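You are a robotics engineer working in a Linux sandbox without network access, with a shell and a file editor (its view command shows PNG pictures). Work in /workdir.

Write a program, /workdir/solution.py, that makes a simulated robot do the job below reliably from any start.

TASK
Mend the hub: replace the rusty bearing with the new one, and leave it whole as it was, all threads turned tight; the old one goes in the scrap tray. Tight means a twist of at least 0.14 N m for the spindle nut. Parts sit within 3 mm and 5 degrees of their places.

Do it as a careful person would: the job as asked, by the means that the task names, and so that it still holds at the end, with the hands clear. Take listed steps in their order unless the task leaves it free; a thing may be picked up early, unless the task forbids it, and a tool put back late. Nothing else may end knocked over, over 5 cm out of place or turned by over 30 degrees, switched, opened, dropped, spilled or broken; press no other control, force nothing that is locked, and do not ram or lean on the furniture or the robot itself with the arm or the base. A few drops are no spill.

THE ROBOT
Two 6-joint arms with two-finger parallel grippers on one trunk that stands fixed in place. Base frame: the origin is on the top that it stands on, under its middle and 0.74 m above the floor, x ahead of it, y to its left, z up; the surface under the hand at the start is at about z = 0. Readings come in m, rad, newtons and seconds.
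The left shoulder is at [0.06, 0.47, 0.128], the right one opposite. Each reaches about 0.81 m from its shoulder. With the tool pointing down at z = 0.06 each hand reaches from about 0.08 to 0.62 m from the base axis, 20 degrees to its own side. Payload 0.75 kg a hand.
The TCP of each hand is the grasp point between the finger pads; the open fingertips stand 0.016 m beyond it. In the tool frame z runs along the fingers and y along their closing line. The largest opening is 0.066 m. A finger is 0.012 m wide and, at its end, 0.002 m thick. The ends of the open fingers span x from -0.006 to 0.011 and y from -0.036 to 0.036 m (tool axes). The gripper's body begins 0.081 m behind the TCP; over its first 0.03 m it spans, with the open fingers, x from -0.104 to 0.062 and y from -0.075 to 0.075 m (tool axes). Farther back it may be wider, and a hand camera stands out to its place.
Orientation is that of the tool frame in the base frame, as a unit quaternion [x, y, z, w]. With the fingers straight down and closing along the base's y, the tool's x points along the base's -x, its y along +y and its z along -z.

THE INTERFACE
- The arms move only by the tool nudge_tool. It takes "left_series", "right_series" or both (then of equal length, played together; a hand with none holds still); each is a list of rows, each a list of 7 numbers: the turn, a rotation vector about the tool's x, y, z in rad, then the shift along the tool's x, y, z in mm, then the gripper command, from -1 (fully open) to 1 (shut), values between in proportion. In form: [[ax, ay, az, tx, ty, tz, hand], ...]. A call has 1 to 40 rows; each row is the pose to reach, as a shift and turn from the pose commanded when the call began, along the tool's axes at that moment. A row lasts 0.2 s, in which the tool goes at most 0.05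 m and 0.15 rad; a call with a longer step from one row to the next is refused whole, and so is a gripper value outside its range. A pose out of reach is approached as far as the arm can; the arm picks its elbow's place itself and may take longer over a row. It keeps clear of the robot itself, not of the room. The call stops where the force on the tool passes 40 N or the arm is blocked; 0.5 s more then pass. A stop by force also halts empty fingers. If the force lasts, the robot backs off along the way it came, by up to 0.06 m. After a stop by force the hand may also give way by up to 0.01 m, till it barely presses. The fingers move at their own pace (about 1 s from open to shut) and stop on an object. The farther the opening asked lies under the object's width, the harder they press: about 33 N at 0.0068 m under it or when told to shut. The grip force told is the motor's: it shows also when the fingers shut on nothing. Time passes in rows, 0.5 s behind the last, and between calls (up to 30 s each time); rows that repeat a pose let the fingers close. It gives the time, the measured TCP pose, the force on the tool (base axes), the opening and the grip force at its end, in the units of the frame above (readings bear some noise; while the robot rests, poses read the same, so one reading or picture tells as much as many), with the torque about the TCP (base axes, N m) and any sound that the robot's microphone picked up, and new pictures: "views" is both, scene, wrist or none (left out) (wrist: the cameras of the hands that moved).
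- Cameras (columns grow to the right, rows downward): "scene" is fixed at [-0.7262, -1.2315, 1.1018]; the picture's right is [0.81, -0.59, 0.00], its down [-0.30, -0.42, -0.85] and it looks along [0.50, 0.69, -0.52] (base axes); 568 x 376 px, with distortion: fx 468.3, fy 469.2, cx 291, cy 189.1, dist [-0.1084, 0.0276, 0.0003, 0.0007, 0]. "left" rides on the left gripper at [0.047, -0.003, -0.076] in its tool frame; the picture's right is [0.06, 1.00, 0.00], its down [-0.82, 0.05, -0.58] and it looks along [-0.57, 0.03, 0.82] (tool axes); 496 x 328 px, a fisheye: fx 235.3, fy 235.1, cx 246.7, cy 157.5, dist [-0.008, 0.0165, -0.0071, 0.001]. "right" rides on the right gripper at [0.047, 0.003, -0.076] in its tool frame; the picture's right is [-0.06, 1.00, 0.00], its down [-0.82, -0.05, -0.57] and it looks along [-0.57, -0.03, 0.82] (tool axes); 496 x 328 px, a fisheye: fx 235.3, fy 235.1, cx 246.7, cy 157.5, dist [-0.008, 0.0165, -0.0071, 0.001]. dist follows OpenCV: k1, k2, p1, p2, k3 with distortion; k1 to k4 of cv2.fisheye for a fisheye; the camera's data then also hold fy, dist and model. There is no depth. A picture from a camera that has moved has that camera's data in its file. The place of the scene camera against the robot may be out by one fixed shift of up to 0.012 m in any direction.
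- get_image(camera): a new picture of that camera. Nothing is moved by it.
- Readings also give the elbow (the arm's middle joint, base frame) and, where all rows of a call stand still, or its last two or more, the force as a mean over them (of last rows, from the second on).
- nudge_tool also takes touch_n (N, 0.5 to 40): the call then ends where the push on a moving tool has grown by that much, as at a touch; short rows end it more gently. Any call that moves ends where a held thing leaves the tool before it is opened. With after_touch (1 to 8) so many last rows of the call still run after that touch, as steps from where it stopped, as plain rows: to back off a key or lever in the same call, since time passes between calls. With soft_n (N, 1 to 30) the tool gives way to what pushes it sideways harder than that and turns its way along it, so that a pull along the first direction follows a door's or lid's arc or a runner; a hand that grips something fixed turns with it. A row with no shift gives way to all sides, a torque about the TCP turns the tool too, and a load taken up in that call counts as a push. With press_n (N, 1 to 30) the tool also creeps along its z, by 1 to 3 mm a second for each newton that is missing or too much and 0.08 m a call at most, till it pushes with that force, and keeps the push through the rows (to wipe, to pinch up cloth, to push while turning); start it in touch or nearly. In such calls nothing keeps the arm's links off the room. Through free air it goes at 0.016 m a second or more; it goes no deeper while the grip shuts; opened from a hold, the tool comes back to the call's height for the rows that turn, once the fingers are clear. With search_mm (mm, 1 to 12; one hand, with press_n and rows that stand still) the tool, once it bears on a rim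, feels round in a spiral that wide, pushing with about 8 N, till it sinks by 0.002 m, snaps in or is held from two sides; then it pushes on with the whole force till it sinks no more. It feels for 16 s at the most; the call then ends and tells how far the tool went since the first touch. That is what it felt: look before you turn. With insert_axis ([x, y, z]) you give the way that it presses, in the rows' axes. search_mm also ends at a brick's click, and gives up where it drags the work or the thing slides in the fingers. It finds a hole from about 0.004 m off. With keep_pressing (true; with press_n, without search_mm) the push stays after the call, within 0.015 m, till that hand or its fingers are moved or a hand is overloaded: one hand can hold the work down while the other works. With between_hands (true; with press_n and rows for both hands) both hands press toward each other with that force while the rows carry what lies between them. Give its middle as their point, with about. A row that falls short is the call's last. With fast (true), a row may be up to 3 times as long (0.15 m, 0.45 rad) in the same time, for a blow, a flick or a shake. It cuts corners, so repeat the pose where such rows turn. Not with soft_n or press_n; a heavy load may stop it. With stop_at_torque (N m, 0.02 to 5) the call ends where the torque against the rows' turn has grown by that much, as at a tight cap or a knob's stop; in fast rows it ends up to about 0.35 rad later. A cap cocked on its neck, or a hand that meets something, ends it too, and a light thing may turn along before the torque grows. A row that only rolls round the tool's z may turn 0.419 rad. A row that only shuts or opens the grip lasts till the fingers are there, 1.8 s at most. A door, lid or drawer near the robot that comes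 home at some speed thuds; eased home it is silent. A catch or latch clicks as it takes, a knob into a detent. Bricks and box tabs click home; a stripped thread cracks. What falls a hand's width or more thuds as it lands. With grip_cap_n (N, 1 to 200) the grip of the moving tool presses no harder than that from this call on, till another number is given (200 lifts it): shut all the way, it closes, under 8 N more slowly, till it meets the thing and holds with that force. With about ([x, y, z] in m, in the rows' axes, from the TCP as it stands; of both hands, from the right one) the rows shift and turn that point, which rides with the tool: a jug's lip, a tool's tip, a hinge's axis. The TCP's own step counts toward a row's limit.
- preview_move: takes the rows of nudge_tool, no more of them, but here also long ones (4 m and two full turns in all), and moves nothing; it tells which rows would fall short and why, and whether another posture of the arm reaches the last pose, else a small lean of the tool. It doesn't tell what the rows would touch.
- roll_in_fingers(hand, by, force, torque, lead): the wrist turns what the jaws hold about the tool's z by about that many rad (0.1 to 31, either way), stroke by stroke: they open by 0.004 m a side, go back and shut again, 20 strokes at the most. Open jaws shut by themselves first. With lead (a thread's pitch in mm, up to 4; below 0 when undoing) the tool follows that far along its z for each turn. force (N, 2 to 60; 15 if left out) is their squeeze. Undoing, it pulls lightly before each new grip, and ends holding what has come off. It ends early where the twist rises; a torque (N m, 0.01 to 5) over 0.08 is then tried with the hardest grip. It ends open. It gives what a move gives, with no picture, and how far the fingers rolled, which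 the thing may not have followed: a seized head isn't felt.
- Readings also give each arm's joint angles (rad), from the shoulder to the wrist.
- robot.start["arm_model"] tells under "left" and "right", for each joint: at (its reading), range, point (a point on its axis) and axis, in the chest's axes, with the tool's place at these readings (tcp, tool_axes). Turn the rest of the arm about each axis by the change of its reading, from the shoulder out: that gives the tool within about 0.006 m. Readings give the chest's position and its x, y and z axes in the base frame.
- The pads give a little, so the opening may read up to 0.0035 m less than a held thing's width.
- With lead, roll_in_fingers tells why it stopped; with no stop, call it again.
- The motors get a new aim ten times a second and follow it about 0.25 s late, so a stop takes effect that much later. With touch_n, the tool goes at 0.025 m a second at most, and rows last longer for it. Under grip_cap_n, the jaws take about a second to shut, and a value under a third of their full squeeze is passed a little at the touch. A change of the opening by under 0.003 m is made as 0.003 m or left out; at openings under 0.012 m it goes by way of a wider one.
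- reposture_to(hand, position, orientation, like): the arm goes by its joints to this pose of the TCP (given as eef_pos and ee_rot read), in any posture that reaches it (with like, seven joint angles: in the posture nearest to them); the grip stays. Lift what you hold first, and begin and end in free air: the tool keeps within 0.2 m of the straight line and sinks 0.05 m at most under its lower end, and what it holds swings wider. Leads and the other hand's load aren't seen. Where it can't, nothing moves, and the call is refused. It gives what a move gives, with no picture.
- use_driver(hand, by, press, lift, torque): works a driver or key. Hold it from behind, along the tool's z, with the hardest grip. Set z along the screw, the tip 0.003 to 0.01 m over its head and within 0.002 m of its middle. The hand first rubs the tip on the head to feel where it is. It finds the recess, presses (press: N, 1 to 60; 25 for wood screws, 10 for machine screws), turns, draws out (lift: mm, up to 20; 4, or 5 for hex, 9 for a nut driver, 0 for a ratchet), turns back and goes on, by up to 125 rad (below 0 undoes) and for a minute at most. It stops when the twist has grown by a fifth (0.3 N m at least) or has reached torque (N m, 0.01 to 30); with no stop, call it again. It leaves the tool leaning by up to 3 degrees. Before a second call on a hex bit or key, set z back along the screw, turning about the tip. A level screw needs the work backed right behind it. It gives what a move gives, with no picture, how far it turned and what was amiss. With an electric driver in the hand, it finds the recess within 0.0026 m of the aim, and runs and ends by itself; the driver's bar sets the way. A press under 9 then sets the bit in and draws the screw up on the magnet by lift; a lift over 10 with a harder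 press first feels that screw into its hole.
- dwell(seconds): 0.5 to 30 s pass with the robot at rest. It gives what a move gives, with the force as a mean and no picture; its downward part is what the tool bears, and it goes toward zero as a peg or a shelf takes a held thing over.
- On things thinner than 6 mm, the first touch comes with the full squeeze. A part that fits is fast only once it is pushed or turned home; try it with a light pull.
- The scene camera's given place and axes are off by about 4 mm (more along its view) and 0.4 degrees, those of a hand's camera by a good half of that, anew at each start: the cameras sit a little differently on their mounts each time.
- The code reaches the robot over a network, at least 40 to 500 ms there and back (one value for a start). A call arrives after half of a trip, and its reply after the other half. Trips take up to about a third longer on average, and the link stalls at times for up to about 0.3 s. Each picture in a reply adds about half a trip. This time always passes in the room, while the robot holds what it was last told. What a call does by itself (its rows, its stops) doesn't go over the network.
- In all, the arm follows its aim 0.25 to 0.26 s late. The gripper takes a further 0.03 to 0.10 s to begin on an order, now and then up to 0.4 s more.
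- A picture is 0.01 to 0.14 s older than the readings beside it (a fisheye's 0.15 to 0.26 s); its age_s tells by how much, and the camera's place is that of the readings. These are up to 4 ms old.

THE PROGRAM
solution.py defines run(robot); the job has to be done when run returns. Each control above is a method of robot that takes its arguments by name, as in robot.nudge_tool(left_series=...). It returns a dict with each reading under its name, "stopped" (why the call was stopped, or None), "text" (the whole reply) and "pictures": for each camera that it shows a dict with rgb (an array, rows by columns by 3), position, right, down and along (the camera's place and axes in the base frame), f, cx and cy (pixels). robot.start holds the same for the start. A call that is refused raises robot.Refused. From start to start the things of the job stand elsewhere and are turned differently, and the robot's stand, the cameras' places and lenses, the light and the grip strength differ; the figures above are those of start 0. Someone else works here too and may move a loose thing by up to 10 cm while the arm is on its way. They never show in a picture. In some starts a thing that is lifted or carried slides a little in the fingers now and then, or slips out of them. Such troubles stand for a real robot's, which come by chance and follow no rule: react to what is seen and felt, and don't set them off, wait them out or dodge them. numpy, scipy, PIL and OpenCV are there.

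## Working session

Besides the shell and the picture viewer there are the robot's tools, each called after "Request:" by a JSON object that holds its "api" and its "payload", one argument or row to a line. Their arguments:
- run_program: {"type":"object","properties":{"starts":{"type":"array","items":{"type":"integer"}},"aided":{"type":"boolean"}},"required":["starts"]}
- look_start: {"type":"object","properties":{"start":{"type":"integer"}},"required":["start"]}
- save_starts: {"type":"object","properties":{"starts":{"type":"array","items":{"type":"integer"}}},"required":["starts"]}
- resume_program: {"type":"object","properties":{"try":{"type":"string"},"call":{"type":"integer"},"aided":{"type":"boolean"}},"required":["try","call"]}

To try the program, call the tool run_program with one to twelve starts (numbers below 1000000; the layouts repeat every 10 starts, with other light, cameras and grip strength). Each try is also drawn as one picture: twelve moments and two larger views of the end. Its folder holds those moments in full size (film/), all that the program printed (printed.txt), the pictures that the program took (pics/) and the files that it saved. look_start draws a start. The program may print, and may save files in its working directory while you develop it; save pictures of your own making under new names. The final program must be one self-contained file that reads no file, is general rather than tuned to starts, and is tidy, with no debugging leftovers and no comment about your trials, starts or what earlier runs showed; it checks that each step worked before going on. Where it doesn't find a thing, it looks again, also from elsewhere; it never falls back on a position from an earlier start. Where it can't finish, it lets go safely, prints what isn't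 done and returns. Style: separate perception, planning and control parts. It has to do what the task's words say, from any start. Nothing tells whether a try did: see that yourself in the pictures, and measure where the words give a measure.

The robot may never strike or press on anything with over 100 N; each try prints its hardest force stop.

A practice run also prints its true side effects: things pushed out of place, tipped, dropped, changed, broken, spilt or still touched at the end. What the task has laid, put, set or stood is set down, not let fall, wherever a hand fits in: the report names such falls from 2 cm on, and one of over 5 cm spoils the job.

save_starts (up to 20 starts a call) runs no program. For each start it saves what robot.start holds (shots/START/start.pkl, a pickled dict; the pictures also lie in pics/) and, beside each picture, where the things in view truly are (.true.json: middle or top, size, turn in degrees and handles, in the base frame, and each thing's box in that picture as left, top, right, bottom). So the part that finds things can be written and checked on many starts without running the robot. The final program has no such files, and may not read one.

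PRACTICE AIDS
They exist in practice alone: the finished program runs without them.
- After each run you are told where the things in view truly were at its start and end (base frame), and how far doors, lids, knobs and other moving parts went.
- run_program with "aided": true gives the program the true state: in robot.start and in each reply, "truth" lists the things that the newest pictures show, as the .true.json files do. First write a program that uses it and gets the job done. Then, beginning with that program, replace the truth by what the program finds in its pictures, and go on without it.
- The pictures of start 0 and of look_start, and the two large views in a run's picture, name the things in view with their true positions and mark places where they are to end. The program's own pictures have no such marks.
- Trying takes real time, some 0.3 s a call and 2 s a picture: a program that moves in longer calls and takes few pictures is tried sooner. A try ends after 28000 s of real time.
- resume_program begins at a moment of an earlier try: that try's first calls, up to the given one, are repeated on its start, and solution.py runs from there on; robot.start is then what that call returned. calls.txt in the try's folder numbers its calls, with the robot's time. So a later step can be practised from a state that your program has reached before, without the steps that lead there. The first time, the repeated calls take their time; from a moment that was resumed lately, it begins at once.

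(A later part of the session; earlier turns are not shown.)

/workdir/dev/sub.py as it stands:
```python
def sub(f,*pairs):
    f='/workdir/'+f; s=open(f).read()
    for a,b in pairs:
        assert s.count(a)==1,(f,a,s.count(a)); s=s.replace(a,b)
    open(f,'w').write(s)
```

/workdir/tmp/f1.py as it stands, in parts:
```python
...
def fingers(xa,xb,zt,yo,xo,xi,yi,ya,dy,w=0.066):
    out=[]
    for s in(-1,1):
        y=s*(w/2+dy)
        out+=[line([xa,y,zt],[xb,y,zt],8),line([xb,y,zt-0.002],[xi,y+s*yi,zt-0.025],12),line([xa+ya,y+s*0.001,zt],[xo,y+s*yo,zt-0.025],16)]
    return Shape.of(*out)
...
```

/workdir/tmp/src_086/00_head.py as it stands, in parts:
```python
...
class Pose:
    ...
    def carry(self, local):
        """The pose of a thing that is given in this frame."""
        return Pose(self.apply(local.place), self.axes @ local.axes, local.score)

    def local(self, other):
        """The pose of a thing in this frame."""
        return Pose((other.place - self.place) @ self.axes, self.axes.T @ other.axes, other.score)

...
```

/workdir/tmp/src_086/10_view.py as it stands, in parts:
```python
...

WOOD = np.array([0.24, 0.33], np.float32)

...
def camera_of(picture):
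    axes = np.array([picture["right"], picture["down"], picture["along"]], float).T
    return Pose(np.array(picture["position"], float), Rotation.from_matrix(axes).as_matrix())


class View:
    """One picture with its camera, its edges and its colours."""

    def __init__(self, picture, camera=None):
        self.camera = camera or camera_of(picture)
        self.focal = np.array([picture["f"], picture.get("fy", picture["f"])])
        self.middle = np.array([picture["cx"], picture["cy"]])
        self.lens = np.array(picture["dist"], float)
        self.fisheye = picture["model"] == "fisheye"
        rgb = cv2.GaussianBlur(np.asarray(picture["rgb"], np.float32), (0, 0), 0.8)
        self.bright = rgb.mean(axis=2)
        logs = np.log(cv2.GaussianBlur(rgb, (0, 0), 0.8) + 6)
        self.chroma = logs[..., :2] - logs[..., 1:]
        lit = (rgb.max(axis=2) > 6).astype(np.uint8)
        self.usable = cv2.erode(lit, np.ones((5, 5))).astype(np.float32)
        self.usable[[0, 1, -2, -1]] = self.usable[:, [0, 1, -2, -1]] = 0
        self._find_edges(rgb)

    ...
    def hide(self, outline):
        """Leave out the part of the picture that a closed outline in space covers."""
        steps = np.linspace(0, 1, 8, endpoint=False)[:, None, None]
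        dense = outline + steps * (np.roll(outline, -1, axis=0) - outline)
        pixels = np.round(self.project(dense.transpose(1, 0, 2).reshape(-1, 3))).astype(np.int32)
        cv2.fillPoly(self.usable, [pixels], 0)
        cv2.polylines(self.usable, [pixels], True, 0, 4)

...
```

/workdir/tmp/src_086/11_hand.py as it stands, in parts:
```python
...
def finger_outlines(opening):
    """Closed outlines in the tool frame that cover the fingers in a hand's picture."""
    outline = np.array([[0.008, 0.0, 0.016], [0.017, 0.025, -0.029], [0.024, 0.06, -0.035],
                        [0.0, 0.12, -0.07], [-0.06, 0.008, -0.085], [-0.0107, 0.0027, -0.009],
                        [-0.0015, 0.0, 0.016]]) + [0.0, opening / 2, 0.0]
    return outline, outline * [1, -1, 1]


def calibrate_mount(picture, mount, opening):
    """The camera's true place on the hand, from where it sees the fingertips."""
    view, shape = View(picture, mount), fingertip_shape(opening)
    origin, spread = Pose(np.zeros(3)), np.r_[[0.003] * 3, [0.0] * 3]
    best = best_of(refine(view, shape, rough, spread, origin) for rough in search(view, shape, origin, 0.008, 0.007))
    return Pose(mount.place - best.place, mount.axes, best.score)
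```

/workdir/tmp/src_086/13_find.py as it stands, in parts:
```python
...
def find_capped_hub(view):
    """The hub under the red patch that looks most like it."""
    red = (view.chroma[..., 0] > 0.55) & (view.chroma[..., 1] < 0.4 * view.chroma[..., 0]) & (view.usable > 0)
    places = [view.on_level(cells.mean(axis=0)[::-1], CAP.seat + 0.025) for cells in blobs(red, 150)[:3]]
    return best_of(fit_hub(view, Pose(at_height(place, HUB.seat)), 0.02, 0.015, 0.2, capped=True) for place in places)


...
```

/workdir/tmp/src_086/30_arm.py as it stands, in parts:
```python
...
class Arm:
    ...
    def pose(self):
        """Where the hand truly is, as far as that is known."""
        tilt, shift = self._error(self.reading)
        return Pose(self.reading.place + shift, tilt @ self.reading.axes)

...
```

```bash
cd /workdir && cat src/30_arm.py
```

```text
# ----------------------------------------------------------------- control

JOINTS = [0, 1, 3, 4, 5, 6]


class Trouble(Exception):
    """A step did not work."""


def leans(hand):
    return bool(hand.axes[2, 2] > -0.96)


class Chain:
    """The kinematics of one arm."""

    def __init__(self, model, chest):
        self.zero = np.array(model["at"])[JOINTS]
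        self.points = chest.apply(np.array(model["point"])[JOINTS])
        axes = np.array(model["axis"])[JOINTS] @ chest.axes.T
        self.axes = axes / np.linalg.norm(axes, axis=1, keepdims=True)
        self.tool = chest.carry(Pose(np.array(model["tcp"]),
                                     Rotation.from_matrix(np.transpose(model["tool_axes"])).as_matrix()))
        self.shoulder = self.points[1]

    def forward(self, angles):
        """The tool's pose and its Jacobian."""
        link, points, axes = Pose(np.zeros(3)), [], []
        for point, axis, angle in zip(self.points, self.axes, angles - self.zero):
            points.append(link.apply(point))
            axes.append(link.axes @ axis)
            spin = turn(axis * angle)
            link = link.carry(Pose(point - spin @ point, spin))
        tool = link.carry(self.tool)
        return tool, np.vstack([np.cross(axes, tool.place - points).T, np.transpose(axes)])

    def inverse(self, pose, angles):
        for _ in range(40):
            tool, jacobian = self.forward(angles)
            error = np.r_[pose.place - tool.place, turn_vector(pose.axes @ tool.axes.T)]
            if norm(error) < 1e-6:
                break
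            step = np.linalg.solve(jacobian.T @ jacobian + 1e-6 * np.eye(6), jacobian.T @ error)
            angles = angles + step * min(1.0, 0.3 / np.abs(step).max())
        return angles

    def facing(self, place):
        """The heading from the shoulder to a place: there the wrist is at mid roll."""
        return bearing_of(place - self.shoulder)

    def unwound(self, pose):
        facing = self.facing(pose.along(-WRIST_BEHIND))
        return facing + wrap(hand_yaw(pose.axes) - facing)

    def rows_needed(self, start, end, step):
        spin = self.unwound(end) - self.unwound(start)
        lean = norm(turn_vector(end.axes @ (turn(spin * UP) @ start.axes).T))
        return int(np.ceil(max(norm(end.place - start.place) / step, np.hypot(spin, lean) / 0.11, 1)))

    def between(self, start, end, count):
        """Poses on the straight way from start to end, the wrist rolling within its range."""
        spin = self.unwound(end) - self.unwound(start)
        lean = turn_vector(turn(-spin * UP) @ end.axes @ start.axes.T)
        return [Pose(start.place + t * (end.place - start.place), turn(t * spin * UP) @ turn(t * lean) @ start.axes)
                for t in np.arange(1, count + 1) / count]


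class Arm:
    """One arm. Its joints stick within a band round their command, which it leads them by."""

    def __init__(self, robot, side):
        self.robot, self.side = robot, side
        self.outward = 1 if side == "left" else -1
        start = robot.start
        self.chain = Chain(start["arm_model"][side],
                           Pose(np.array(start["chest position"]), np.transpose(start["chest axes"])))
        self.errors = {}
        self.edge = np.full(6, 0.5)
        self.jaw = -1.0
        self.heard = ""
        self.read(start)
        self.anchor()
        picture = start["pictures"][side]
        self.mount = calibrate_mount(picture, self.reading.local(camera_of(picture)), self.opening)

    def read(self, reply):
        self.stopped = reply.get("stopped")
        self.heard += " ".join(line for line in reply.get("text", "").splitlines() if line.startswith("heard"))
        self.reading = Pose(np.array(reply[self.side + "_eef_pos"], float),
                            Rotation.from_quat(reply[self.side + "_ee_rot"]).as_matrix())
        angles = np.array(reply[self.side + "_joint angles"], float)[JOINTS]
        self.angles = self.chain.inverse(self.reading, angles)
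        self.opening = reply[self.side + "_gripper_width"]
        self.force = np.array(reply[self.side + "_contact_force"], float)
        self.torque = np.array(reply[self.side + "_torque"], float)

    def _error(self, pose):
        """What puts a reading right, as learnt with the hand upright or leaning like this."""
        tilt, shift = self.errors.get(leans(pose), self.errors.get(not leans(pose), np.zeros((2, 3))))
        return turn(turn(self.chain.facing(pose.place) * UP) @ tilt), shift

    @property
    def pose(self):
        """Where the hand truly is, as far as that is known."""
        tilt, shift = self._error(self.reading)
        return Pose(self.reading.place + shift, tilt @ self.reading.axes)

    def levelled(self, upright):
        """Where an upright thing stands that the camera saw leaning."""
        fix = turn_between(upright.axes[:, 2], UP)
        return Pose(self.pose.place + fix @ (upright.place - self.pose.place), fix @ upright.axes, upright.score)

    def calibrate(self, upright, place):
        """Learn the hand's errors from how its camera saw an upright thing at a known place."""
        tilt, shift = self._error(self.reading)
        tilt = turn_vector(turn_between(upright.axes[:, 2], UP) @ tilt)
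        shift = shift + place - self.levelled(upright).place
        self.errors[leans(self.reading)] = turn(-self.chain.facing(self.reading.place) * UP) @ tilt, shift
        self.anchor()

    def _led(self, angles):
        """The command that holds the joints at these angles, each at its edge of the band."""
        reach = apart(self.chain.forward(angles)[0].along(-WRIST_BEHIND), self.chain.shoulder)
        width = np.array([2, 8 + 66 * reach, 11, 2.5, 6, 2]) * 1e-3
        middle = np.array([0, -3 - 42 * reach, 3, 8, -4, 0]) * 1e-3
        return self.chain.forward(angles + middle + (self.edge - 0.5) * width)[0]

    def anchor(self):
        """Take the hand to stand free where it is read."""
        self.planned = self.angles
        self.command = self._led(self.angles)
        self.aim = self.pose

    def ends_of_way(self, goal):
        """The planned pose and the goal, both as they would be read."""
        self.aim = goal
        tilt, shift = self._error(goal)
        return self.chain.forward(self.planned)[0], Pose(goal.place - shift, tilt.T @ goal.axes)

    def commands_along(self, poses):
        commands, angles = [], self.planned
        for pose in poses:
            angles = self.chain.inverse(pose, angles)
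            moving = np.abs(angles - self.planned) > 0.0012
            self.edge = np.where(moving, angles > self.planned, self.edge)
            self.planned = np.where(moving, angles, self.planned)
            commands.append(self._led(self.planned))
        return commands

    def rows_for(self, commands):
        steps = [self.command.local(command) for command in commands]
        self.command = commands[-1]
        return [[*turn_vector(step.axes).tolist(), *(1000 * step.place).tolist(), self.jaw] for step in steps]

    def call(self, rows, **options):
        return send({self: rows}, **options)

    def lead(self, goal, step=0.03):
        """Carry the command on to a goal, whether or not the hand has followed so far."""
        return lead_together({self: goal}, step)

    def move(self, goal, step=0.03):
        self.anchor()
        if not self.lead(goal, step):
            raise Trouble(f"the {self.side} arm was stopped on its way: {self.stopped}")

    def settle(self, goal, within=0.0008, step=0.03):
        """Move till the hand is read at the goal. Stuck joints slip in jumps, so each new try has a run-up."""
        self.move(goal, step)
        for _ in range(4):
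            off = goal.local(self.pose)
            if norm(off.place * [1, 1, 0.5]) < within and norm(turn_vector(off.axes)) < 12 * within:
                break
            self.anchor()
            commands, nearer = [], self.chain.between(self.pose, goal, 4)[2 if norm(off.place) < 0.003 else 3]
            for pose in (nearer.shifted(0.012 * UP), nearer):
                ends = self.ends_of_way(pose)
                commands += self.commands_along(self.chain.between(*ends, max(self.chain.rows_needed(*ends, step), 3)))
                commands.append(commands[-1])
            if not play({self: commands[:-1]}):
                raise Trouble(f"the {self.side} arm was stopped: {self.stopped}")
        if norm(self.pose.place - goal.place) > 0.006 + 2 * within:
            raise Trouble(f"the {self.side} hand does not get to its place")

    def ease(self):
        """Take the strain off a hand that bears on something."""
        ease_together([self])

    def set_jaws(self, opening):
        self.jaw = float(np.clip(1 - 2 * opening / FULL_OPENING, -1, 1))

    def jaws(self, opening):
        self.set_jaws(opening)
        self.call([[0.0] * 6 + [self.jaw]] * 2)

    def lower(self, z, step=0.004):
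        """Go straight down to a height; True if the hand comes to bear on something before."""
        return lower_together([self], self.aim.place[2] - z, step)

    def feel_down(self):
        """Press lightly and circle, till the hand sinks past the rim that has caught it."""
        down = self.reading.axes.T @ -UP
        self.call([[0.0] * 6 + [self.jaw]] * 3, press_n=8, search_mm=3, insert_axis=down.tolist())
        self.anchor()

    def roll(self, angle, pace=0.4, **options):
        """Turn the wrist alone, anticlockwise from above; False if it was stopped."""
        steps = int(np.ceil(abs(angle) / pace))
        for first in range(0, steps, 36):
            count = min(steps - first, 36)
            rows = [[0.0, 0.0, -angle * min(k, count) / steps, 0.0, 0.0, 0.0, self.jaw] for k in range(1, count + 3)]
            if not self.call(rows, **options):
                return False
        self.edge[5] = angle > 0
        self.anchor()
        return True

    def look(self):
        picture = self.robot.get_image(camera=self.side)["pictures"][self.side]
        view = View(picture, self.pose.carry(self.mount))
        for outline in finger_outlines(self.opening):
            view.hide(self.pose.apply(outline))
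        return view


def send(rows, **options):
    """One call with rows for one arm or both; False if it was stopped or refused."""
    arms = list(rows)
    robot = arms[0].robot
    try:
        reply = robot.nudge_tool(**{arm.side + "_series": rows[arm] for arm in arms}, **options)
    except robot.Refused as refusal:
        reply = {**robot.dwell(seconds=0.5), "stopped": str(refusal)}
    for arm in arms:
        arm.read(reply)
        if arm.stopped:
            arm.edge = np.full(6, 0.5)
            arm.anchor()
    return not reply["stopped"]


def play(commands):
    """Send equally long lists of commands to the arms; False if they were stopped."""
    if any(norm(poses[0].place - arm.command.place) > 0.04 for arm, poses in commands.items()):
        commands = {arm: arm.chain.between(arm.command, poses[0], 2) + poses[1:] for arm, poses in commands.items()}
    for first in range(0, len(next(iter(commands.values()))), 38):
        rows = {arm: arm.rows_for(poses[first:first + 38]) for arm, poses in commands.items()}
        if not send({arm: series + series[-1:] * 2 for arm, series in rows.items()}):
            return False
    return True


def lead_through(stages, step):
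    """Carry the commands of the arms on through one set of goals after the other."""
    commands = {arm: [] for arm in stages[0]}
    for goals in stages:
        ways = {arm: arm.ends_of_way(goal) for arm, goal in goals.items()}
        count = max(arm.chain.rows_needed(*ends, step) for arm, ends in ways.items())
        for arm, ends in ways.items():
            commands[arm] += arm.commands_along(arm.chain.between(*ends, count))
    return play(commands)


def lead_together(goals, step):
    return lead_through([goals], step)


def ease_together(arms):
    commands = {}
    for arm in arms:
        arm.edge, arm.planned, arm.aim = np.full(6, 0.5), arm.angles, arm.pose
        commands[arm] = arm.chain.between(arm.command, arm._led(arm.angles), 4)
    play(commands)


def lower_together(arms, depth, step):
    """Go down by a depth in steps; True as soon as the hands lag and the force has grown."""
    least_lag = least_force = np.inf
    for _ in range(int(np.ceil(depth / step))):
        if not lead_together({arm: arm.aim.shifted(-step * UP) for arm in arms}, 0.003):
            return True
        lag = np.mean([arm.pose.place[2] - arm.aim.place[2] for arm in arms])
        force = np.mean([arm.force[2] for arm in arms])
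        if force - least_force > 3.5 and lag - least_lag > 0.003 or force > max(least_force + 5.5, 11.5):
            return True
        least_lag, least_force = min(least_lag + 0.0004, lag), min(least_force + 0.5, force)
    return False
```

Request:
{"api": "save_starts", "payload": {
  "starts": [1000,1001,1002,1003,1004,1005,1006,1007,1008,1009,1010,1011,1012,1013,1014,1015,1016,1017,1018,1019]
}}

```text
shots/1000: start.pkl, pics/000_scene.true.json, pics/000_right.true.json, pics/000_left.true.json
shots/1001: start.pkl, pics/000_scene.true.json, pics/000_right.true.json, pics/000_left.true.json
shots/1002: start.pkl, pics/000_scene.true.json, pics/000_right.true.json, pics/000_left.true.json
shots/1003: start.pkl, pics/000_scene.true.json, pics/000_right.true.json, pics/000_left.true.json
shots/1004: start.pkl, pics/000_scene.true.json, pics/000_right.true.json, pics/000_left.true.json
shots/1005: start.pkl, pics/000_scene.true.json, pics/000_right.true.json, pics/000_left.true.json
shots/1006: start.pkl, pics/000_scene.true.json, pics/000_right.true.json, pics/000_left.true.json
shots/1007: start.pkl, pics/000_scene.true.json, pics/000_right.true.json, pics/000_left.true.json
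shots/1008: start.pkl, pics/000_scene.true.json, pics/000_right.true.json, pics/000_left.true.json
shots/1009: start.pkl, pics/000_scene.true.json, pics/000_right.true.json, pics/000_left.true.json
shots/1010: start.pkl, pics/000_scene.true.json, pics/000_right.true.json, pics/000_left.true.json
shots/1011: start.pkl, pics/000_scene.true.json, pics/000_right.true.json, pics/000_left.true.json
shots/1012: start.pkl, pics/000_scene.true.json, pics/000_right.true.json, pics/000_left.true.json
shots/1013: start.pkl, pics/000_scene.true.json, pics/000_right.true.json, pics/000_left.true.json
shots/1014: start.pkl, pics/000_scene.true.json, pics/000_right.true.json, pics/000_left.true.json
shots/1015: start.pkl, pics/000_scene.true.json, pics/000_right.true.json, pics/000_left.true.json
shots/1016: start.pkl, pics/000_scene.true.json, pics/000_right.true.json, pics/000_left.true.json
shots/1017: start.pkl, pics/000_scene.true.json, pics/000_right.true.json, pics/000_left.true.json
shots/1018: start.pkl, pics/000_scene.true.json, pics/000_right.true.json, pics/000_left.true.json
shots/1019: start.pkl, pics/000_scene.true.json, pics/000_right.true.json, pics/000_left.true.json
```

```bash
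cd /workdir && sed -n 110,220p src/40_hand.py; cat src/50_job.py
```

```text
        self.failed, self.bench.misses = [], []

    def comes_free(self):
        """Pull lightly on what the hand holds; True if it follows."""
        start = self.pose.place[2]
        for _ in range(5):
            self.lead(self.aim.shifted(0.004 * UP), 0.004)
            if self.pose.place[2] > start + 0.003:
                return True
            if self.force[2] < -19:
                break
        self.ease()
        return False

    def draw_up(self):
        """Lift the load straight up; on the spindle, by small steps till it gives and then past the tip."""
        part, start, rise = self.load.part, self.pose, 0.02
        if apart(start.place, self.bench.axis) < 0.03:
            self.anchor()
            while self.pose.place[2] < start.place[2] + 0.012:
                moved = self.lead(self.aim.shifted(0.004 * UP), 0.004)
                self.check_hold()
                if not moved or self.aim.place[2] > start.place[2] + 0.06:
                    raise Trouble(f"the {part.name} does not come up")
            rise = max(SPINDLE_TOP + 0.01 - self.load_height(), 0.0)
        self.move(Pose(at_height(start.place, self.pose.place[2] + rise), start.axes), 0.008)
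        self.gauge()
        self.bench.places.pop(part, None)

    def let_go(self, spare=0.016):
        """Open and rise. Fingers that the hub's bore keeps from opening draw in again, or they would lift it."""
        part, width = self.load.part, self.opening
        self.ease()
        self.bench.places[part] = steadied(self.pose.carry(self.load.pose))
        self.load = None
        self.jaws(width + spare)
        if part is OUTER and self.opening < width + 0.002 and not self.bench.on_bench(part):
            self.jaws(width - 0.004)
        self.move(self.pose.shifted((max(part.height, part.width) - part.grip + 0.012) * UP), 0.01)

    def set_down(self, spot):
        part = self.load.part
        goal = self.bench.planner().roomiest(self, spot, partial(self.load.hand_over, spot), self.opening + 0.016)
        self.travel(goal.shifted(0.018 * UP), 0.002)
        borne = self.lower(goal.place[2] - 0.022)
        self.check_hold()
        if not borne or self.load_height() > spot[2] + 0.011:
            self.bench.bad_spots.append(spot)
            raise Trouble(f"the {part.name} does not come to stand")
        self.let_go()
        self.bench.places[part] = part.lying(self.bench.places[part])

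    def park(self, *others):
        """Set the load down where this hand and others can take it."""
        self.set_down(self.bench.parking([self, *others], self.load.part))

    def bring_over(self, height, yaw=None):
        """Hold the load over the spindle with its foot at a height."""
        foot = self.bench.axis + height * UP
        yaw = self.chain.facing(foot) if yaw is None else yaw
        self.travel(self.load.hand_over(foot, yaw), 0.002)
        self.gauge()
        self.settle(self.load.hand_over(foot, yaw), 0.0006)

    def slide_down(self, height, beyond=0.012):
        """Lower the load along the spindle till its foot is at a height, feeling past what catches it."""
        part = self.load.part
        for _ in range(3):
            self.lower(self.aim.place[2] - (self.load_height() - height) - beyond, 0.003)
            self.check_hold()
            if self.load_height() > height + 0.003 and part is not WASHER:
                self.feel_down()
            if self.load_height() < height + 0.003:
                return
        raise Trouble(f"the {part.name} does not go down the spindle")

    def clear(self):
        """Leave the work. What the fingers still hold is parked if it comes free; True if it was."""
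        self.ease()
        if self.holds() and self.comes_free():
            self.draw_up()
            self.park()
            return True
        if self.load and apart(self.pose.place, self.bench.axis) < 0.015:
            self.bench.places[self.load.part] = self.bench.seat(self.load.part)
        self.load = None
        if self.jaw > 0 and self.opening > 0.004:
            self.jaws(self.opening + 0.006)
        if self.pose.place[2] < 0.17:
            self.move(Pose(at_height(self.pose.place, 0.17), self.pose.axes), 0.01)
        return False

    def give_up(self):
        """Lower a load till something bears it, and open."""
        if self.holds():
            self.ease()
            self.lower(0.0)
            self.let_go(0.008)


def stand_by(*hands):
    """Up and out to the side, where a hand is in nobody's way."""
    for hand in hands:
        hand.anchor()
    low = {hand: Pose(at_height(hand.pose.place, 0.2), hand.pose.axes) for hand in hands if hand.pose.place[2] < 0.19}
    if low:
        lead_together(low, 0.03)
    for hand in hands:
        if not hand.load:
            hand.set_jaws(FULL_OPENING)
    lead_together({hand: out_of_the_way(hand) for hand in hands}, 0.03)


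# --------------------------------------------------------------------- job

TRIES = 8


class Job:
    """Strip the hub, change the bearing, and build it up again. Each step can be taken again after a mishap."""

    def __init__(self, robot):
        self.bench = Bench()
        self.hands = [Hand(robot, side, self.bench) for side in ("left", "right")]
        self.hands[0].partner, self.hands[1].partner = self.hands[::-1]
        self.scout = Scout(self.hands, self.bench)
        self.carrier = HubCarrier(self.hands, self.bench)
        self.first_yaw = None

    @property
    def near(self):
        return self.scout.nearest(self.bench.axis)

    def steps(self):
        """What is to be done, in order: in words, as a call, and the part that it handles."""
        def each(words, step, *parts):
            return [(words.format(part.name), partial(step, part), part) for part in parts]

        room = [("look over the bench", self.scout.map_bench, None), ("make room for the hub", self.make_room, FRESH)]
        return [("find the hub", self.take_stock, None), *room, ("sight the spindle", self.sight_hub, None),
                *each("take off the {}", self.stow, CAP, NUT, WASHER), *room,
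                ("lift off the hub", self.remove_hub, HUB), ("sight the bare spindle", self.sight_fixture, None),
                *each("take off the {}", self.stow, SPACER), ("scrap the rusty bearing", self.scrap, RUSTY),
                *each("fit the {}", self.mount, FRESH, SPACER), ("put back the hub", self.refit_hub, HUB),
                *each("fit the {}", self.mount, OUTER, WASHER, NUT, CAP),
                ("turn the hub as it stood", self.turn_back, None)]

    def attempt(self, step, part):
        for count in range(TRIES):
            try:
                if count:
                    self.recover(part)
                return step()
            except Trouble as trouble:
                print(f"Mishap: {trouble}.")
        raise Trouble("no more tries")

    def recover(self, part):
        """Free the hands, and find out what has become of the part."""
        if not self.free_hands() and part:
            self.scout.locate(part)
        if part is HUB and not self.bench.on_bench(OUTER):
            self.check_outer()

    def check_outer(self):
        """If the outer bearing has come out of the hub, put it on the bench."""
        bench, hub = self.bench, self.bench.places[HUB]
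        bench.set_hub(hub.place)
        with suppress(Trouble):
            self.scout.locate(OUTER)
            inside = OUTER.middle(hub.local(bench.places[OUTER]))
            if inside[2] > HUB.height or norm(inside[:2]) > OUTER.radius:
                self.attempt(partial(self.stow, OUTER), OUTER)
        bench.set_hub(hub.place)

    def free_hands(self):
        """Put down what is held; True if it was parked."""
        self.carrier.let_down()
        return any([hand.clear() for hand in self.hands])

    def stop(self):
        """Put down whatever is held, if need be just where it is, and take the hands away."""
        for action in (self.free_hands, self.carrier.let_down, *(hand.give_up for hand in self.hands)):
            with suppress(Trouble):
                action()
        stand_by(*self.hands)

    def take_stock(self):
        self.scout.find_hub()
        for hand in self.hands:
            above = at_height(self.bench.places[HUB].place, 0.2) + [0, hand.outward * 0.04, 0]
            self.scout.calibrate_on_hub(hand, leaning(hand, above))
            stand_by(hand)
        for part in (RUSTY, SPACER, OUTER, WASHER, NUT, CAP):
            self.bench.places[part] = self.bench.seat(part)

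    def make_room(self):
        """Choose the hub's waiting place; move the new bearing if a much better one is under it."""
        bench = self.bench
        bench.hub_plan, cleared = bench.hub_parking(self.hands), bench.hub_parking(self.hands, without=[FRESH])
        if cleared.cost < bench.hub_plan.cost - 0.25:
            bench.hub_plan = cleared
            hand = self.scout.nearest(bench.places[FRESH].place)
            hand.take(FRESH)
            hand.park()

    def sight_hub(self):
        self.near.travel(self.near.over_spindle(0.165), 0.003)
        self.scout.calibrate_on_hub(self.near, self.near.over_spindle(0.165))
        if self.first_yaw is None:
            self.first_yaw = self.bench.places[HUB].yaw

    def turn_back(self):
        for _ in range(4):
            self.sight_hub()
            angle = wrap(self.first_yaw - self.bench.places[HUB].yaw, HUB.shape.period)
            if abs(angle) < 0.035:
                return
            spin_hub(self.near, angle)
        raise Trouble("the hub does not turn")

    def sight_fixture(self):
        for hand in (self.near.partner, self.near):
            self.scout.calibrate_on_fixture(hand)

    def stow(self, part):
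        """Get a part to stand upright on the bench."""
        for _ in range(5):
            if self.bench.on_bench(part) and self.bench.places[part].tilt < ASKEW:
                return
            hand = self.scout.hand_for(self.bench.places[part].place)
            hand.take(part)
            hand.park()
        raise Trouble(f"the {part.name} does not come to stand upright")

    def fetch(self, part):
        """Get a part upright into the hand that is to fit it, if need be by way of the bench."""
        for _ in range(4):
            place, steady = self.bench.places[part].place, self.bench.on_bench(part) or self.bench.seated(part)
            hand = self.scout.nearest(place) if part is FRESH else self.scout.hand_for(place)
            hand.take(part)
            fitter = hand if part is FRESH else self.near
            if steady and hand is fitter and abs(hand.load.lean) < ASKEW:
                return hand
            hand.park(*{fitter} - {hand})
        raise Trouble(f"the {part.name} does not come to stand upright")

    def scrap(self):
        bench = self.bench
        hand = self.scout.nearest(bench.tray.place)
        if not bench.in_tray(RUSTY):
            if not bench.threaded(RUSTY) and self.scout.nearest(bench.places[RUSTY].place) is not hand:
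                hand.partner.take(RUSTY)
                hand.partner.park(hand)
            hand.take(RUSTY)
            self.scout.see_tray(hand)
            hand.set_down(bench.tray.place + TRAY_FLOOR * UP)
        hand.set_jaws(FULL_OPENING)
        bench.places[RUSTY] = fit_part(self.scout.see_tray(hand), RUSTY, bench.places[RUSTY], 0.015, 0.012)
        if bench.places[RUSTY].score < SEEN or not bench.in_tray(RUSTY):
            raise Trouble("the rusty bearing is not in the tray")

    def mount(self, part):
        """Fit a small part, unless it has come with the hub, and check it."""
        hand = self.near
        if part is not OUTER or not self.bench.seated(part):
            hand = self.fetch(part)
            {NUT: screw_on, CAP: press_on}.get(part, slide_on)(hand)
        self.scout.confirm(hand, part)

    def remove_hub(self):
        if not self.bench.on_bench(HUB):
            self.carrier.to_bench()
        self.scout.remember()

    def refit_hub(self):
        if not self.bench.seated(HUB):
            self.carrier.to_spindle()
        self.scout.remember()


def run(robot):
    job = Job(robot)
    steps = job.steps()
    for index, (_, step, part) in enumerate(steps):
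        try:
            job.attempt(step, part)
        except Trouble:
            print("Not done:", "; ".join(words for words, _, _ in steps[index:]))
            break
    job.stop()
```

```bash
cd /workdir && cat src/20_plan.py
```

```text
# ---------------------------------------------------------------- planning

TALL = 0.28
MAST = np.zeros(3)
MAST_RADIUS = 0.04
BEHIND_MAST = (GRID[..., 0] < -0.03) & (np.abs(GRID[..., 1]) < 0.33)
STUD_YAW = 1.4
STUD_LEAN = 0.49
STUD_OPENING = 0.024
PAD = np.array([FINGER_MIDDLE, 0.0, 0.007])
HUB_HIGH = SPINDLE_TOP + 0.016
HUB_LOW = 0.07
LEAN_RANGE = -0.75, 0.6
ROLLS = np.radians(np.arange(-135, 136, 15))
ASKEW = 0.15
ASIDE = 0.022


def hand_points(opening):
    """Points in the tool frame that outline the fingers, their rail, the cameras and the wrist."""
    half = [[FINGER_MIDDLE, opening / 2 + 0.003, FINGER_REACH], [0.062, 0.015, -0.07]]
    half += [[x * width, opening / 2 + out, z] for x in (-1, 1) for width, out, z in
             ((0.014, 0.015, -0.01), (0.028, 0.028, -0.045))]
    half += [[x, y, -0.075] for x in (-0.03, 0.0, 0.03) for y in (0.025, 0.05, 0.075)]
    half += [[x, y, -0.085] for x in (-0.104, -0.085, -0.065, -0.045) for y in (0.0, 0.024)]
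    half += [[-0.104, y, -0.115] for y in (0.0, 0.024)]
    half += [[x, 0.035, z] for x in (-0.035, 0.035) for z in (-0.13, -0.17, -0.21)]
    return np.vstack([half, np.array(half) * [1, -1, 1]])


def grasp_over(foot, tips, yaw):
    """The hand with its fingers down round an axis, their tips at some height over its foot."""
    axes = hand_axes(yaw)
    return Pose(foot + (tips + FINGER_REACH) * UP - FINGER_MIDDLE * axes[:, 0], axes)


def grasp_round(part, pose, yaw, lean):
    """The hand with its fingertips just past the middle of a part."""
    axes = hand_axes(yaw, lean)
    past = part.height / 2 - part.grip + 0.003 * np.sin(pose.tilt)
    return Pose(part.middle(pose) + axes @ [-FINGER_MIDDLE, 0.0, past - FINGER_REACH], axes)


def steadied(pose):
    """A pose without the small tilt that the camera lends an upright thing."""
    return Pose(pose.place, turn(pose.yaw * UP), pose.score) if pose.tilt < ASKEW else pose


def squared(part, pose, yaw):
    """The nearest yaw at which the jaws meet a part squarely: across its axis, or on its flats."""
    if np.sin(pose.tilt) > ASKEW:
        return yaw + wrap(bearing_of(pose.axes[:, 2]) - yaw, np.pi)
    return yaw + wrap(pose.yaw - np.pi / 2 - yaw, part.shape.period) if part.shape.period else yaw


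@dataclass
class Load:
    """A part in the fingers, with its pose in the tool frame."""
    part: Part
    pose: Pose

    @property
    def lean(self):
        """How the hand has to lean for the part to stand upright."""
        return float(np.arctan2(self.pose.axes[0, 2], -self.pose.axes[2, 2]))

    def hand_over(self, place, yaw, tilt=0.0):
        """The hand that holds the part with its lowest point at a place, as upright as it can or at a tilt."""
        axes = hand_axes(yaw, np.clip(self.lean * (abs(self.lean) > 0.05) + tilt, *LEAN_RANGE))
        middle = place + self.part.extent(Pose(place, axes).carry(self.pose).tilt) * UP
        return Pose(middle - axes @ self.part.middle(self.pose), axes)


def leaning(arm, place):
    """The hand leaning out to its own side, where its camera looks straight down."""
    return Pose(np.asarray(place, float), hand_axes(arm.outward * STUD_YAW, STUD_LEAN))


def out_of_the_way(arm):
    return leaning(arm, [0.2, arm.outward * 0.33, 0.32])


def stud_near(hub, angle):
    """The heading of that stud of a hub which lies nearest to a heading."""
    return angle + wrap(hub.yaw - angle, np.pi / 2)


def stud_grasp(arm, hub, angle):
    """The left hand on the stud near a heading, or the right hand on the stud opposite."""
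    stud = hub.apply(arm.outward * STUD_CIRCLE * heading(stud_near(hub, angle) - hub.yaw) + HUB.grip * UP)
    return leaning(arm, stud - leaning(arm, stud).axes @ PAD)


def posts_of(part, pose):
    """The room that a part takes, as upright posts."""
    if part is not HUB:
        return [(part.middle(pose), part.radius + 0.005, max(part.span(pose)[1], 0.02))]
    studs = [pose.apply(STUD_CIRCLE * heading(k * np.pi / 2)) for k in range(4)]
    return [(place, radius, pose.place[2] + height) for place, radius, height in
            [(pose.place, HUB.radius + 0.003, FLANGE_TOP), (pose.place, 0.03, HUB.height),
             *((stud, 0.009, STUD_TOP) for stud in studs)]]


def tray_cells(tray, margin=0.0):
    return (np.abs((GRID - tray.place) @ tray.axes)[..., :2] < TRAY_SIZE / 2 + margin).all(axis=2)


def distance_to(cells):
    return CELL * cv2.distanceTransform((~cells).astype(np.uint8), cv2.DIST_L2, 5)


def shortfall(value, wanted):
    return np.maximum(wanted - value, 0.0)


@dataclass
class HubPlan:
    """Where the hub waits, the heading near which the left hand takes a stud, and how awkward that is."""
    spot: np.ndarray
    angle: float
    cost: float


class Bench:
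    """What is known of the bench: the spindle's foot, the bare wood, the tray, and where the parts are."""

    def __init__(self):
        self.axis = self.free = self.tray = self.hub_plan = None
        self.places, self.lost, self.bad_spots, self.misses = {}, {}, [], []

    def seat(self, part):
        return Pose(self.axis + part.seat * UP)

    def on_bench(self, part):
        return part in self.places and part.span(self.places[part])[0] < 0.02

    def in_tray(self, part):
        offset = self.tray.local(self.places[part]).place
        return self.on_bench(part) and (np.abs(offset[:2]) < TRAY_SIZE / 2 - 0.012).all()

    def in_line(self, pose):
        return pose.tilt < ASKEW and apart(pose.place, self.axis) < 0.005

    def in_seat(self, part, pose):
        return self.in_line(pose) and abs(pose.place[2] - part.seat) < 0.005

    def threaded(self, part):
        """Whether a part is upright round the spindle."""
        return part in self.places and self.in_line(self.places[part])

    def seated(self, part):
        return part in self.places and self.in_seat(part, self.places[part])

    def lookalikes(self, part):
        """The parts round the spindle whose edges may be taken for those of a grey ring."""
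        return {other: pose for other, pose in self.places.items()
                if other is not part and self.threaded(other) and other.seat + other.height > part.seat - 0.005}

    def miss(self, part):
        """Note that a part was not where it seemed to be."""
        if part in self.places:
            self.misses.append((part, part.middle(self.places[part])))

    def belief(self, part, pose, last):
        """How likely a find is: more so where the part was last, unless it has been missed there."""
        misses = sum(other is part and norm(place - part.middle(pose)) < 0.008 for other, place in self.misses)
        stayed = last is not None and norm(part.middle(pose) - part.middle(last)) < 0.006 + 0.1 * part.radius
        return part.merit(pose) + 0.08 * stayed - 0.1 * misses

    def set_hub(self, place):
        """Note where the hub stands. The outer bearing rides in it, unless it lies on the bench."""
        self.places[HUB] = replace(self.places[HUB], place=place)
        if not self.on_bench(OUTER):
            self.places[OUTER] = Pose(place + (OUTER.seat - HUB.seat) * UP)

    def clear_of_rim(self, hand):
        """A hand's pose, raised a little if its fingertips would close on the hub's barrel."""
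        hub, tips = self.places.get(HUB), hand.along(FINGER_REACH)
        rise = hub.place[2] + HUB.height + 0.0015 - tips[2] if hub and apart(tips, hub.place) < 0.03 else 0.0
        return hand.shifted(rise * UP) if 0.0 < rise < 0.012 else hand

    def top(self):
        """The height of the highest thing on the spindle."""
        return max([SPINDLE_TOP] + [part.span(pose)[1] for part, pose in self.places.items()])

    def open_to(self, part):
        """The cells where a part may have come to lie: on or by the wood, the tray and the fixture."""
        cells = (distance_to(self.free) < 0.03) | tray_cells(self.tray) | cells_round(self.axis, ROUND_FIXTURE)
        cells &= ~cells_round(self.axis, 0.03) & ~cells_round(MAST, MAST_RADIUS + 0.01)
        for other in filter(self.on_bench, self.places):
            cells &= ~cells_round(other.middle(self.places[other]), min(other.radius, 0.03)) | (other is part)
        return cells

    def small_posts(self):
        """The room that the spindle's stack and the small parts on the bench take."""
        parked = [part for part in self.places if self.on_bench(part) and part is not HUB]
        return [(self.axis, CAP.radius, CAP.seat + CAP.height),
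                *(post for part in parked for post in posts_of(part, self.places[part]))]

    def planner(self, without=(), posts=()):
        taken = [post for part, pose in self.places.items() if part not in without for post in posts_of(part, pose)]
        return Planner(self, [*taken, *posts])

    def hub_parking(self, arms, without=(), angles=None):
        stack = [part for part in self.places if part is HUB or not self.on_bench(part)]
        return self.planner([*stack, *without]).hub_parking(arms, self.places[HUB], angles)

    def parking(self, arms, part):
        """A spot for a small part that leaves room for the hub."""
        kept = [] if self.on_bench(HUB) else [(self.hub_plan.spot, HUB.radius + 0.01, HUB.height)]
        return self.planner(posts=kept).parking(arms, part)


class Planner:
    """Finds room on the bench for parts and hands. Posts are (place, radius, height)."""

    LEVELS = np.array([0.001, 0.015, 0.036, 0.05, 0.075, 0.101, 0.115, 0.15, TALL + 0.005])

    def __init__(self, bench, posts):
        axis, tray = bench.axis, bench.tray
        low = cells_round(axis, ROUND_FIXTURE) | tray_cells(tray, 0.03) | BEHIND_MAST
        heights = np.where(bench.free, 0.0, np.where(low, 0.013, TALL))
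        heights[tray_cells(tray)] = TRAY_HEIGHT
        heights[tray_cells(tray, -0.012)] = TRAY_FLOOR
        fixed = [(MAST, MAST_RADIUS, 2 * TALL), (axis, 0.025, RUSTY.seat), (axis, 0.012, SPINDLE_TOP)]
        for place, radius, height in fixed + posts:
            heights = np.maximum(heights, height * cells_round(place, radius))
        self.axis = axis
        self.distances = np.array([distance_to(heights >= level) - distance_to(heights < level)
                                   for level in self.LEVELS])
        usable = np.all([self.distances[0] > 0.025, *(~cells_round(spot, 0.025) for spot in bench.bad_spots)], axis=0)
        self.spots = GRID[::2, ::2][usable[::2, ::2]]

    def room(self, points):
        """How far each point is from the nearest thing that stands higher than it."""
        cells = np.round((points - GRID[0, 0])[..., :2] / CELL).astype(int)
        cells = np.clip(cells, 0, np.array(GRID.shape[:2]) - 1)
        level = np.maximum(np.searchsorted(self.LEVELS, points[..., 2] - 0.005) - 1, 0)
        return self.distances[level, cells[..., 0], cells[..., 1]]

    def hand_room(self, pose, opening, shifts=np.zeros((1, 3))):
        return self.room(pose.apply(hand_points(opening)) + shifts[:, None]).min(axis=1)

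    def awkwardness(self, arm, hand, opening):
        """How much room a hand lacks, and a little for a wrist that is far from mid roll."""
        lacks = shortfall(self.room(hand.apply(hand_points(opening))), 0.035)
        roll = abs(wrap(hand_yaw(hand.axes) - arm.chain.facing(hand.place)))
        return lacks.max() + lacks.mean() + 0.003 * roll + 0.1 * shortfall(-roll, -2.6)

    def roomiest(self, arm, place, hand_at, opening):
        """Of the hand's poses over a place at all yaws, the one with the most room."""
        return min((hand_at(arm.chain.facing(place) + roll) for roll in ROLLS),
                   key=lambda hand: self.awkwardness(arm, hand, opening))

    def viewpoints(self, arm, place):
        """Two poses side by side above a place, as low, as near and as upright as there is room for; or none."""
        for (back, lean), above in product(((0.0, 0.0), (0.0, 0.55), (0.06, 0.3), (0.12, 0.0)), (0.025, 0.05, 0.09)):
            all_axes = [hand_axes(arm.chain.facing(place) + roll, lean) for roll in ROLLS]
            pairs = [[Pose(place + above * UP + axes @ [back, aside, -FINGER_REACH], axes) for aside in (-ASIDE, ASIDE)]
                     for axes in all_axes]
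            pairs = [pair for pair in pairs if min(self.hand_room(hand, FULL_OPENING)[0] for hand in pair) >= 0.01]
            if pairs:
                return min(pairs, key=lambda pair: sum(self.awkwardness(arm, hand, FULL_OPENING) for hand in pair))
        return []

    def grasp(self, arm, part, pose, opening, failed):
        """The yaw and lean at which to take a part: along its axis if there is room, and not as it has failed."""
        choices, atop = [], part.middle(pose)[2] > OUTER.seat + OUTER.height
        for roll in ROLLS:
            yaw = squared(part, pose, arm.chain.facing(pose.place) + roll)
            along = np.arctan2(pose.axes[:, 2] @ heading(yaw), pose.axes[2, 2]) * (pose.tilt > ASKEW)
            for lean in (0.0,) if atop else (np.clip(along, *LEAN_RANGE), 0.0, -0.35, 0.3, *LEAN_RANGE):
                hand = grasp_round(part, pose, yaw, lean)
                cost = self.awkwardness(arm, hand, opening) + 0.02 * abs(lean - along) + 0.015 * (lean != along)
                cost += sum(0.05 * shortfall(norm(turn_vector(hand.axes @ axes.T)), 0.6) for axes in failed)
                choices.append((cost, yaw, lean))
        return min(choices)[1:]

    def detour(self, arm, start, end):
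        """A pose halfway between two others, set aside if the hand needs room on the way."""
        middle = arm.chain.between(start, end, 2)[0]
        across = heading(bearing_of(end.place - start.place) + np.pi / 2)

        def cost(aside):
            via = middle.shifted(aside * across)
            way = arm.chain.between(start, via, 5) + arm.chain.between(via, end, 5)
            room = [self.hand_room(pose, FULL_OPENING)[0] for pose in way]
            return shortfall(np.array(room), 0.03).sum() + 0.05 * abs(aside)

        return middle.shifted(min((0.0, 0.03, -0.03, 0.06, -0.06), key=cost) * across)

    def parking(self, arms, part):
        """A free spot near the spindle where these arms reach a small part."""
        hands = [grasp_over(np.zeros(3), part.grip, yaw) for yaw in np.arange(-np.pi, np.pi, np.pi / 6)]
        room = np.max([self.hand_room(hand, FULL_OPENING, self.spots) for hand in hands], axis=0)
        lacks = 2 * shortfall(self.room(self.spots), part.radius + 0.03) + shortfall(room, 0.03)
        for arm in arms:
            out = np.linalg.norm((self.spots - arm.chain.shoulder)[:, :2], axis=1)
            lacks += shortfall(out, 0.2) + shortfall(-out, -0.47 if len(arms) == 1 else -0.53)
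        return self.spots[np.argmin(10 * lacks + np.linalg.norm(self.spots - self.axis, axis=1))]

    def hub_parking(self, arms, hub, angles):
        """A free spot that both hands reach with the hub, and which studs they take, unless that is given."""
        choices = []
        for angle in angles or (np.pi / 2 - 0.25, np.pi / 2 + 0.25):
            lacks = (shortfall(self.room(self.spots), 0.055)
                     + shortfall(self.room(self.spots + 0.022 * UP), HUB.radius + 0.02))
            strain = np.zeros(len(self.spots))
            for arm in arms:
                hand = stud_grasp(arm, replace(hub, place=np.zeros(3)), angle)
                wrist = hand.along(-WRIST_BEHIND) + HUB_LOW * UP
                reach = np.linalg.norm(self.spots + wrist - arm.chain.shoulder, axis=1)
                lacks += shortfall(self.hand_room(hand, STUD_OPENING, self.spots), 0.02) + shortfall(-reach, -0.57)
                strain = np.maximum(strain, reach)
            cost = 30 * lacks + strain + 8 * shortfall(-strain, -0.525) + np.linalg.norm(self.spots - self.axis, axis=1)
            choices.append(HubPlan(self.spots[cost.argmin()], angle, cost.min()))
        return min(choices, key=lambda plan: plan.cost)
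```

Request:
{"api": "save_starts", "payload": {
  "starts": [1020,1021,1022,1023,1024,1025,1026,1027,1028,1029,1030,1031,1032,1033,1034,1035,1036,1037,1038,1039]
}}

```text
shots/1020: start.pkl, pics/000_scene.true.json, pics/000_right.true.json, pics/000_left.true.json
shots/1021: start.pkl, pics/000_scene.true.json, pics/000_right.true.json, pics/000_left.true.json
shots/1022: start.pkl, pics/000_scene.true.json, pics/000_right.true.json, pics/000_left.true.json
shots/1023: start.pkl, pics/000_scene.true.json, pics/000_right.true.json, pics/000_left.true.json
shots/1024: start.pkl, pics/000_scene.true.json, pics/000_right.true.json, pics/000_left.true.json
shots/1025: start.pkl, pics/000_scene.true.json, pics/000_right.true.json, pics/000_left.true.json
shots/1026: start.pkl, pics/000_scene.true.json, pics/000_right.true.json, pics/000_left.true.json
shots/1027: start.pkl, pics/000_scene.true.json, pics/000_right.true.json, pics/000_left.true.json
shots/1028: start.pkl, pics/000_scene.true.json, pics/000_right.true.json, pics/000_left.true.json
shots/1029: start.pkl, pics/000_scene.true.json, pics/000_right.true.json, pics/000_left.true.json
shots/1030: start.pkl, pics/000_scene.true.json, pics/000_right.true.json, pics/000_left.true.json
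shots/1031: start.pkl, pics/000_scene.true.json, pics/000_right.true.json, pics/000_left.true.json
shots/1032: start.pkl, pics/000_scene.true.json, pics/000_right.true.json, pics/000_left.true.json
shots/1033: start.pkl, pics/000_scene.true.json, pics/000_right.true.json, pics/000_left.true.json
shots/1034: start.pkl, pics/000_scene.true.json, pics/000_right.true.json, pics/000_left.true.json
shots/1035: start.pkl, pics/000_scene.true.json, pics/000_right.true.json, pics/000_left.true.json
shots/1036: start.pkl, pics/000_scene.true.json, pics/000_right.true.json, pics/000_left.true.json
shots/1037: start.pkl, pics/000_scene.true.json, pics/000_right.true.json, pics/000_left.true.json
shots/1038: start.pkl, pics/000_scene.true.json, pics/000_right.true.json, pics/000_left.true.json
shots/1039: start.pkl, pics/000_scene.true.json, pics/000_right.true.json, pics/000_left.true.json
```

```bash
cd /workdir && cat > tmp/e1.py <<'E'
import sys; sys.path.insert(0,'dev')
from sub import sub
sub('src/10_view.py',
("WOOD = np.array([0.24, 0.33], np.float32)","WOOD = np.array([0.02, 0.26], np.float32)"),
('''    """One picture with its camera, its edges and its colours."""

    def __init__(self, picture, camera=None):
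        self.camera = camera or camera_of(picture)''','''    """One picture with its camera, its edges, and its colours less the camera's cast."""

    def __init__(self, picture, camera=None, cast=0.0):
        self.camera = camera or camera_of(picture)'''),
("self.chroma = logs[..., :2] - logs[..., 1:]","self.chroma = logs[..., :2] - logs[..., 1:] - cast"))
sub('src/11_hand.py',
('''def calibrate_mount(''','''def colour_cast(picture, mount, opening):
    """The colour that a camera gives to the grey fingers."""
    view = View(picture, mount)
    lit = view.usable > 0
    for outline in finger_outlines(opening):
        view.hide(outline)
    return np.median(view.chroma[lit & (view.usable == 0)], axis=0)


def calibrate_mount('''))
sub('src/13_find.py',("(view.chroma[..., 0] > 0.55)","(view.chroma[..., 0] > 0.35)"))
sub('src/30_arm.py',
("""self.reading.local(camera_of(picture)), self.opening)
""","""self.reading.local(camera_of(picture)), self.opening)
        self.cast = colour_cast(picture, self.mount, self.opening)
"""),
("View(picture, self.pose.carry(self.mount))","View(picture, self.pose.carry(self.mount), self.cast)"))
E
python3 tmp/e1.py; cat dev/build.py; ls dev
```

```text
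"""build.py [final | dev [LAST] | resume RUN STEP [LAST]]"""
import sys,glob,base64,zlib,re
src=''.join(open(f).read() for f in sorted(glob.glob('/workdir/src/*.py'))); a=sys.argv[1:]
if a[0]!='final':
    resume=None; last=int(a[1]) if a[0]=='dev' and len(a)>1 else int(a[3]) if len(a)>3 else 99
    if a[0]=='resume':
        resume=base64.b64encode(zlib.compress(open(f'/workdir/runs/{a[1]}/state_{int(a[2]):02d}.pkl','rb').read())).decode()
        print([l for l in open(f'/workdir/runs/{a[1]}/trace.txt') if l.startswith(f'=== step {a[2]} ')])
    src+=open('/workdir/dev/trace.py').read()+open('/workdir/dev/sab.py').read()+f'\nRESUME={resume!r}\nLAST={last}\n'
    import os,pickle
    sab=eval(os.environ.get('SAB','{}')); keys={}
    for s,v in sab.items():
        if s=='*': keys[s]=v; continue
        S=pickle.load(open(f'/workdir/shots/{s}/start.pkl','rb')); keys['%.3f'%S['left_eef_pos'][1]+'%.3f'%S['right_eef_pos'][2]]=v
    src+=f'SAB={keys!r}\n'
open('/workdir/solution.py','w').write(src); compile(src,'s','exec'); print('built',len(src.split('\n')),'lines')
import dis,builtins,types
g={'__name__':'x'}; plain=''.join(open(f).read() for f in sorted(glob.glob('/workdir/src/*.py'))); code=compile(plain,'s','exec'); exec(code,g)
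def walk(c):
    yield c
    for k in c.co_consts:
        if isinstance(k,types.CodeType): yield from walk(k)
used={i.argval for c in walk(code) for i in dis.get_instructions(c) if i.opname in('LOAD_GLOBAL','LOAD_NAME')}
attrs={i.argval for c in walk(code) for i in dis.get_instructions(c) if i.opname in('LOAD_ATTR','LOAD_METHOD')}
glob_={i.argval for c in walk(code) for i in dis.get_instructions(c) if i.opname=='LOAD_GLOBAL'}
print('undefined',[n for n in glob_ if n not in g and not hasattr(builtins,n)],'unused',[n for n in g if n not in used and not n.startswith('__') and n!='run'],
  [f'{k}.{n}' for k,c in g.items() if isinstance(c,type) and c.__module__=='x' for n in vars(c) if not n.startswith('__') and n not in attrs],
  'long',[i+1 for i,l in enumerate(plain.split('\n')) if len(l)>120])
base.py
build.py
camlib.py
e1.py
e10.py
e11.py
e12.py
e13.py
e14.py
e15.py
e16.py
e17.py
e18.py
e19.py
e2.py
e20.py
e21.py
e22.py
e3.py
e4.py
e5.py
e6.py
e7.py
e8.py
e9.py
exp.py
kin.py
last.sh
mk.sh
model.py
mont.py
roll.py
s1.py
s2.py
s3.py
s4.py
sab.py
sub.py
trace.py
two.py
vlib.py
```

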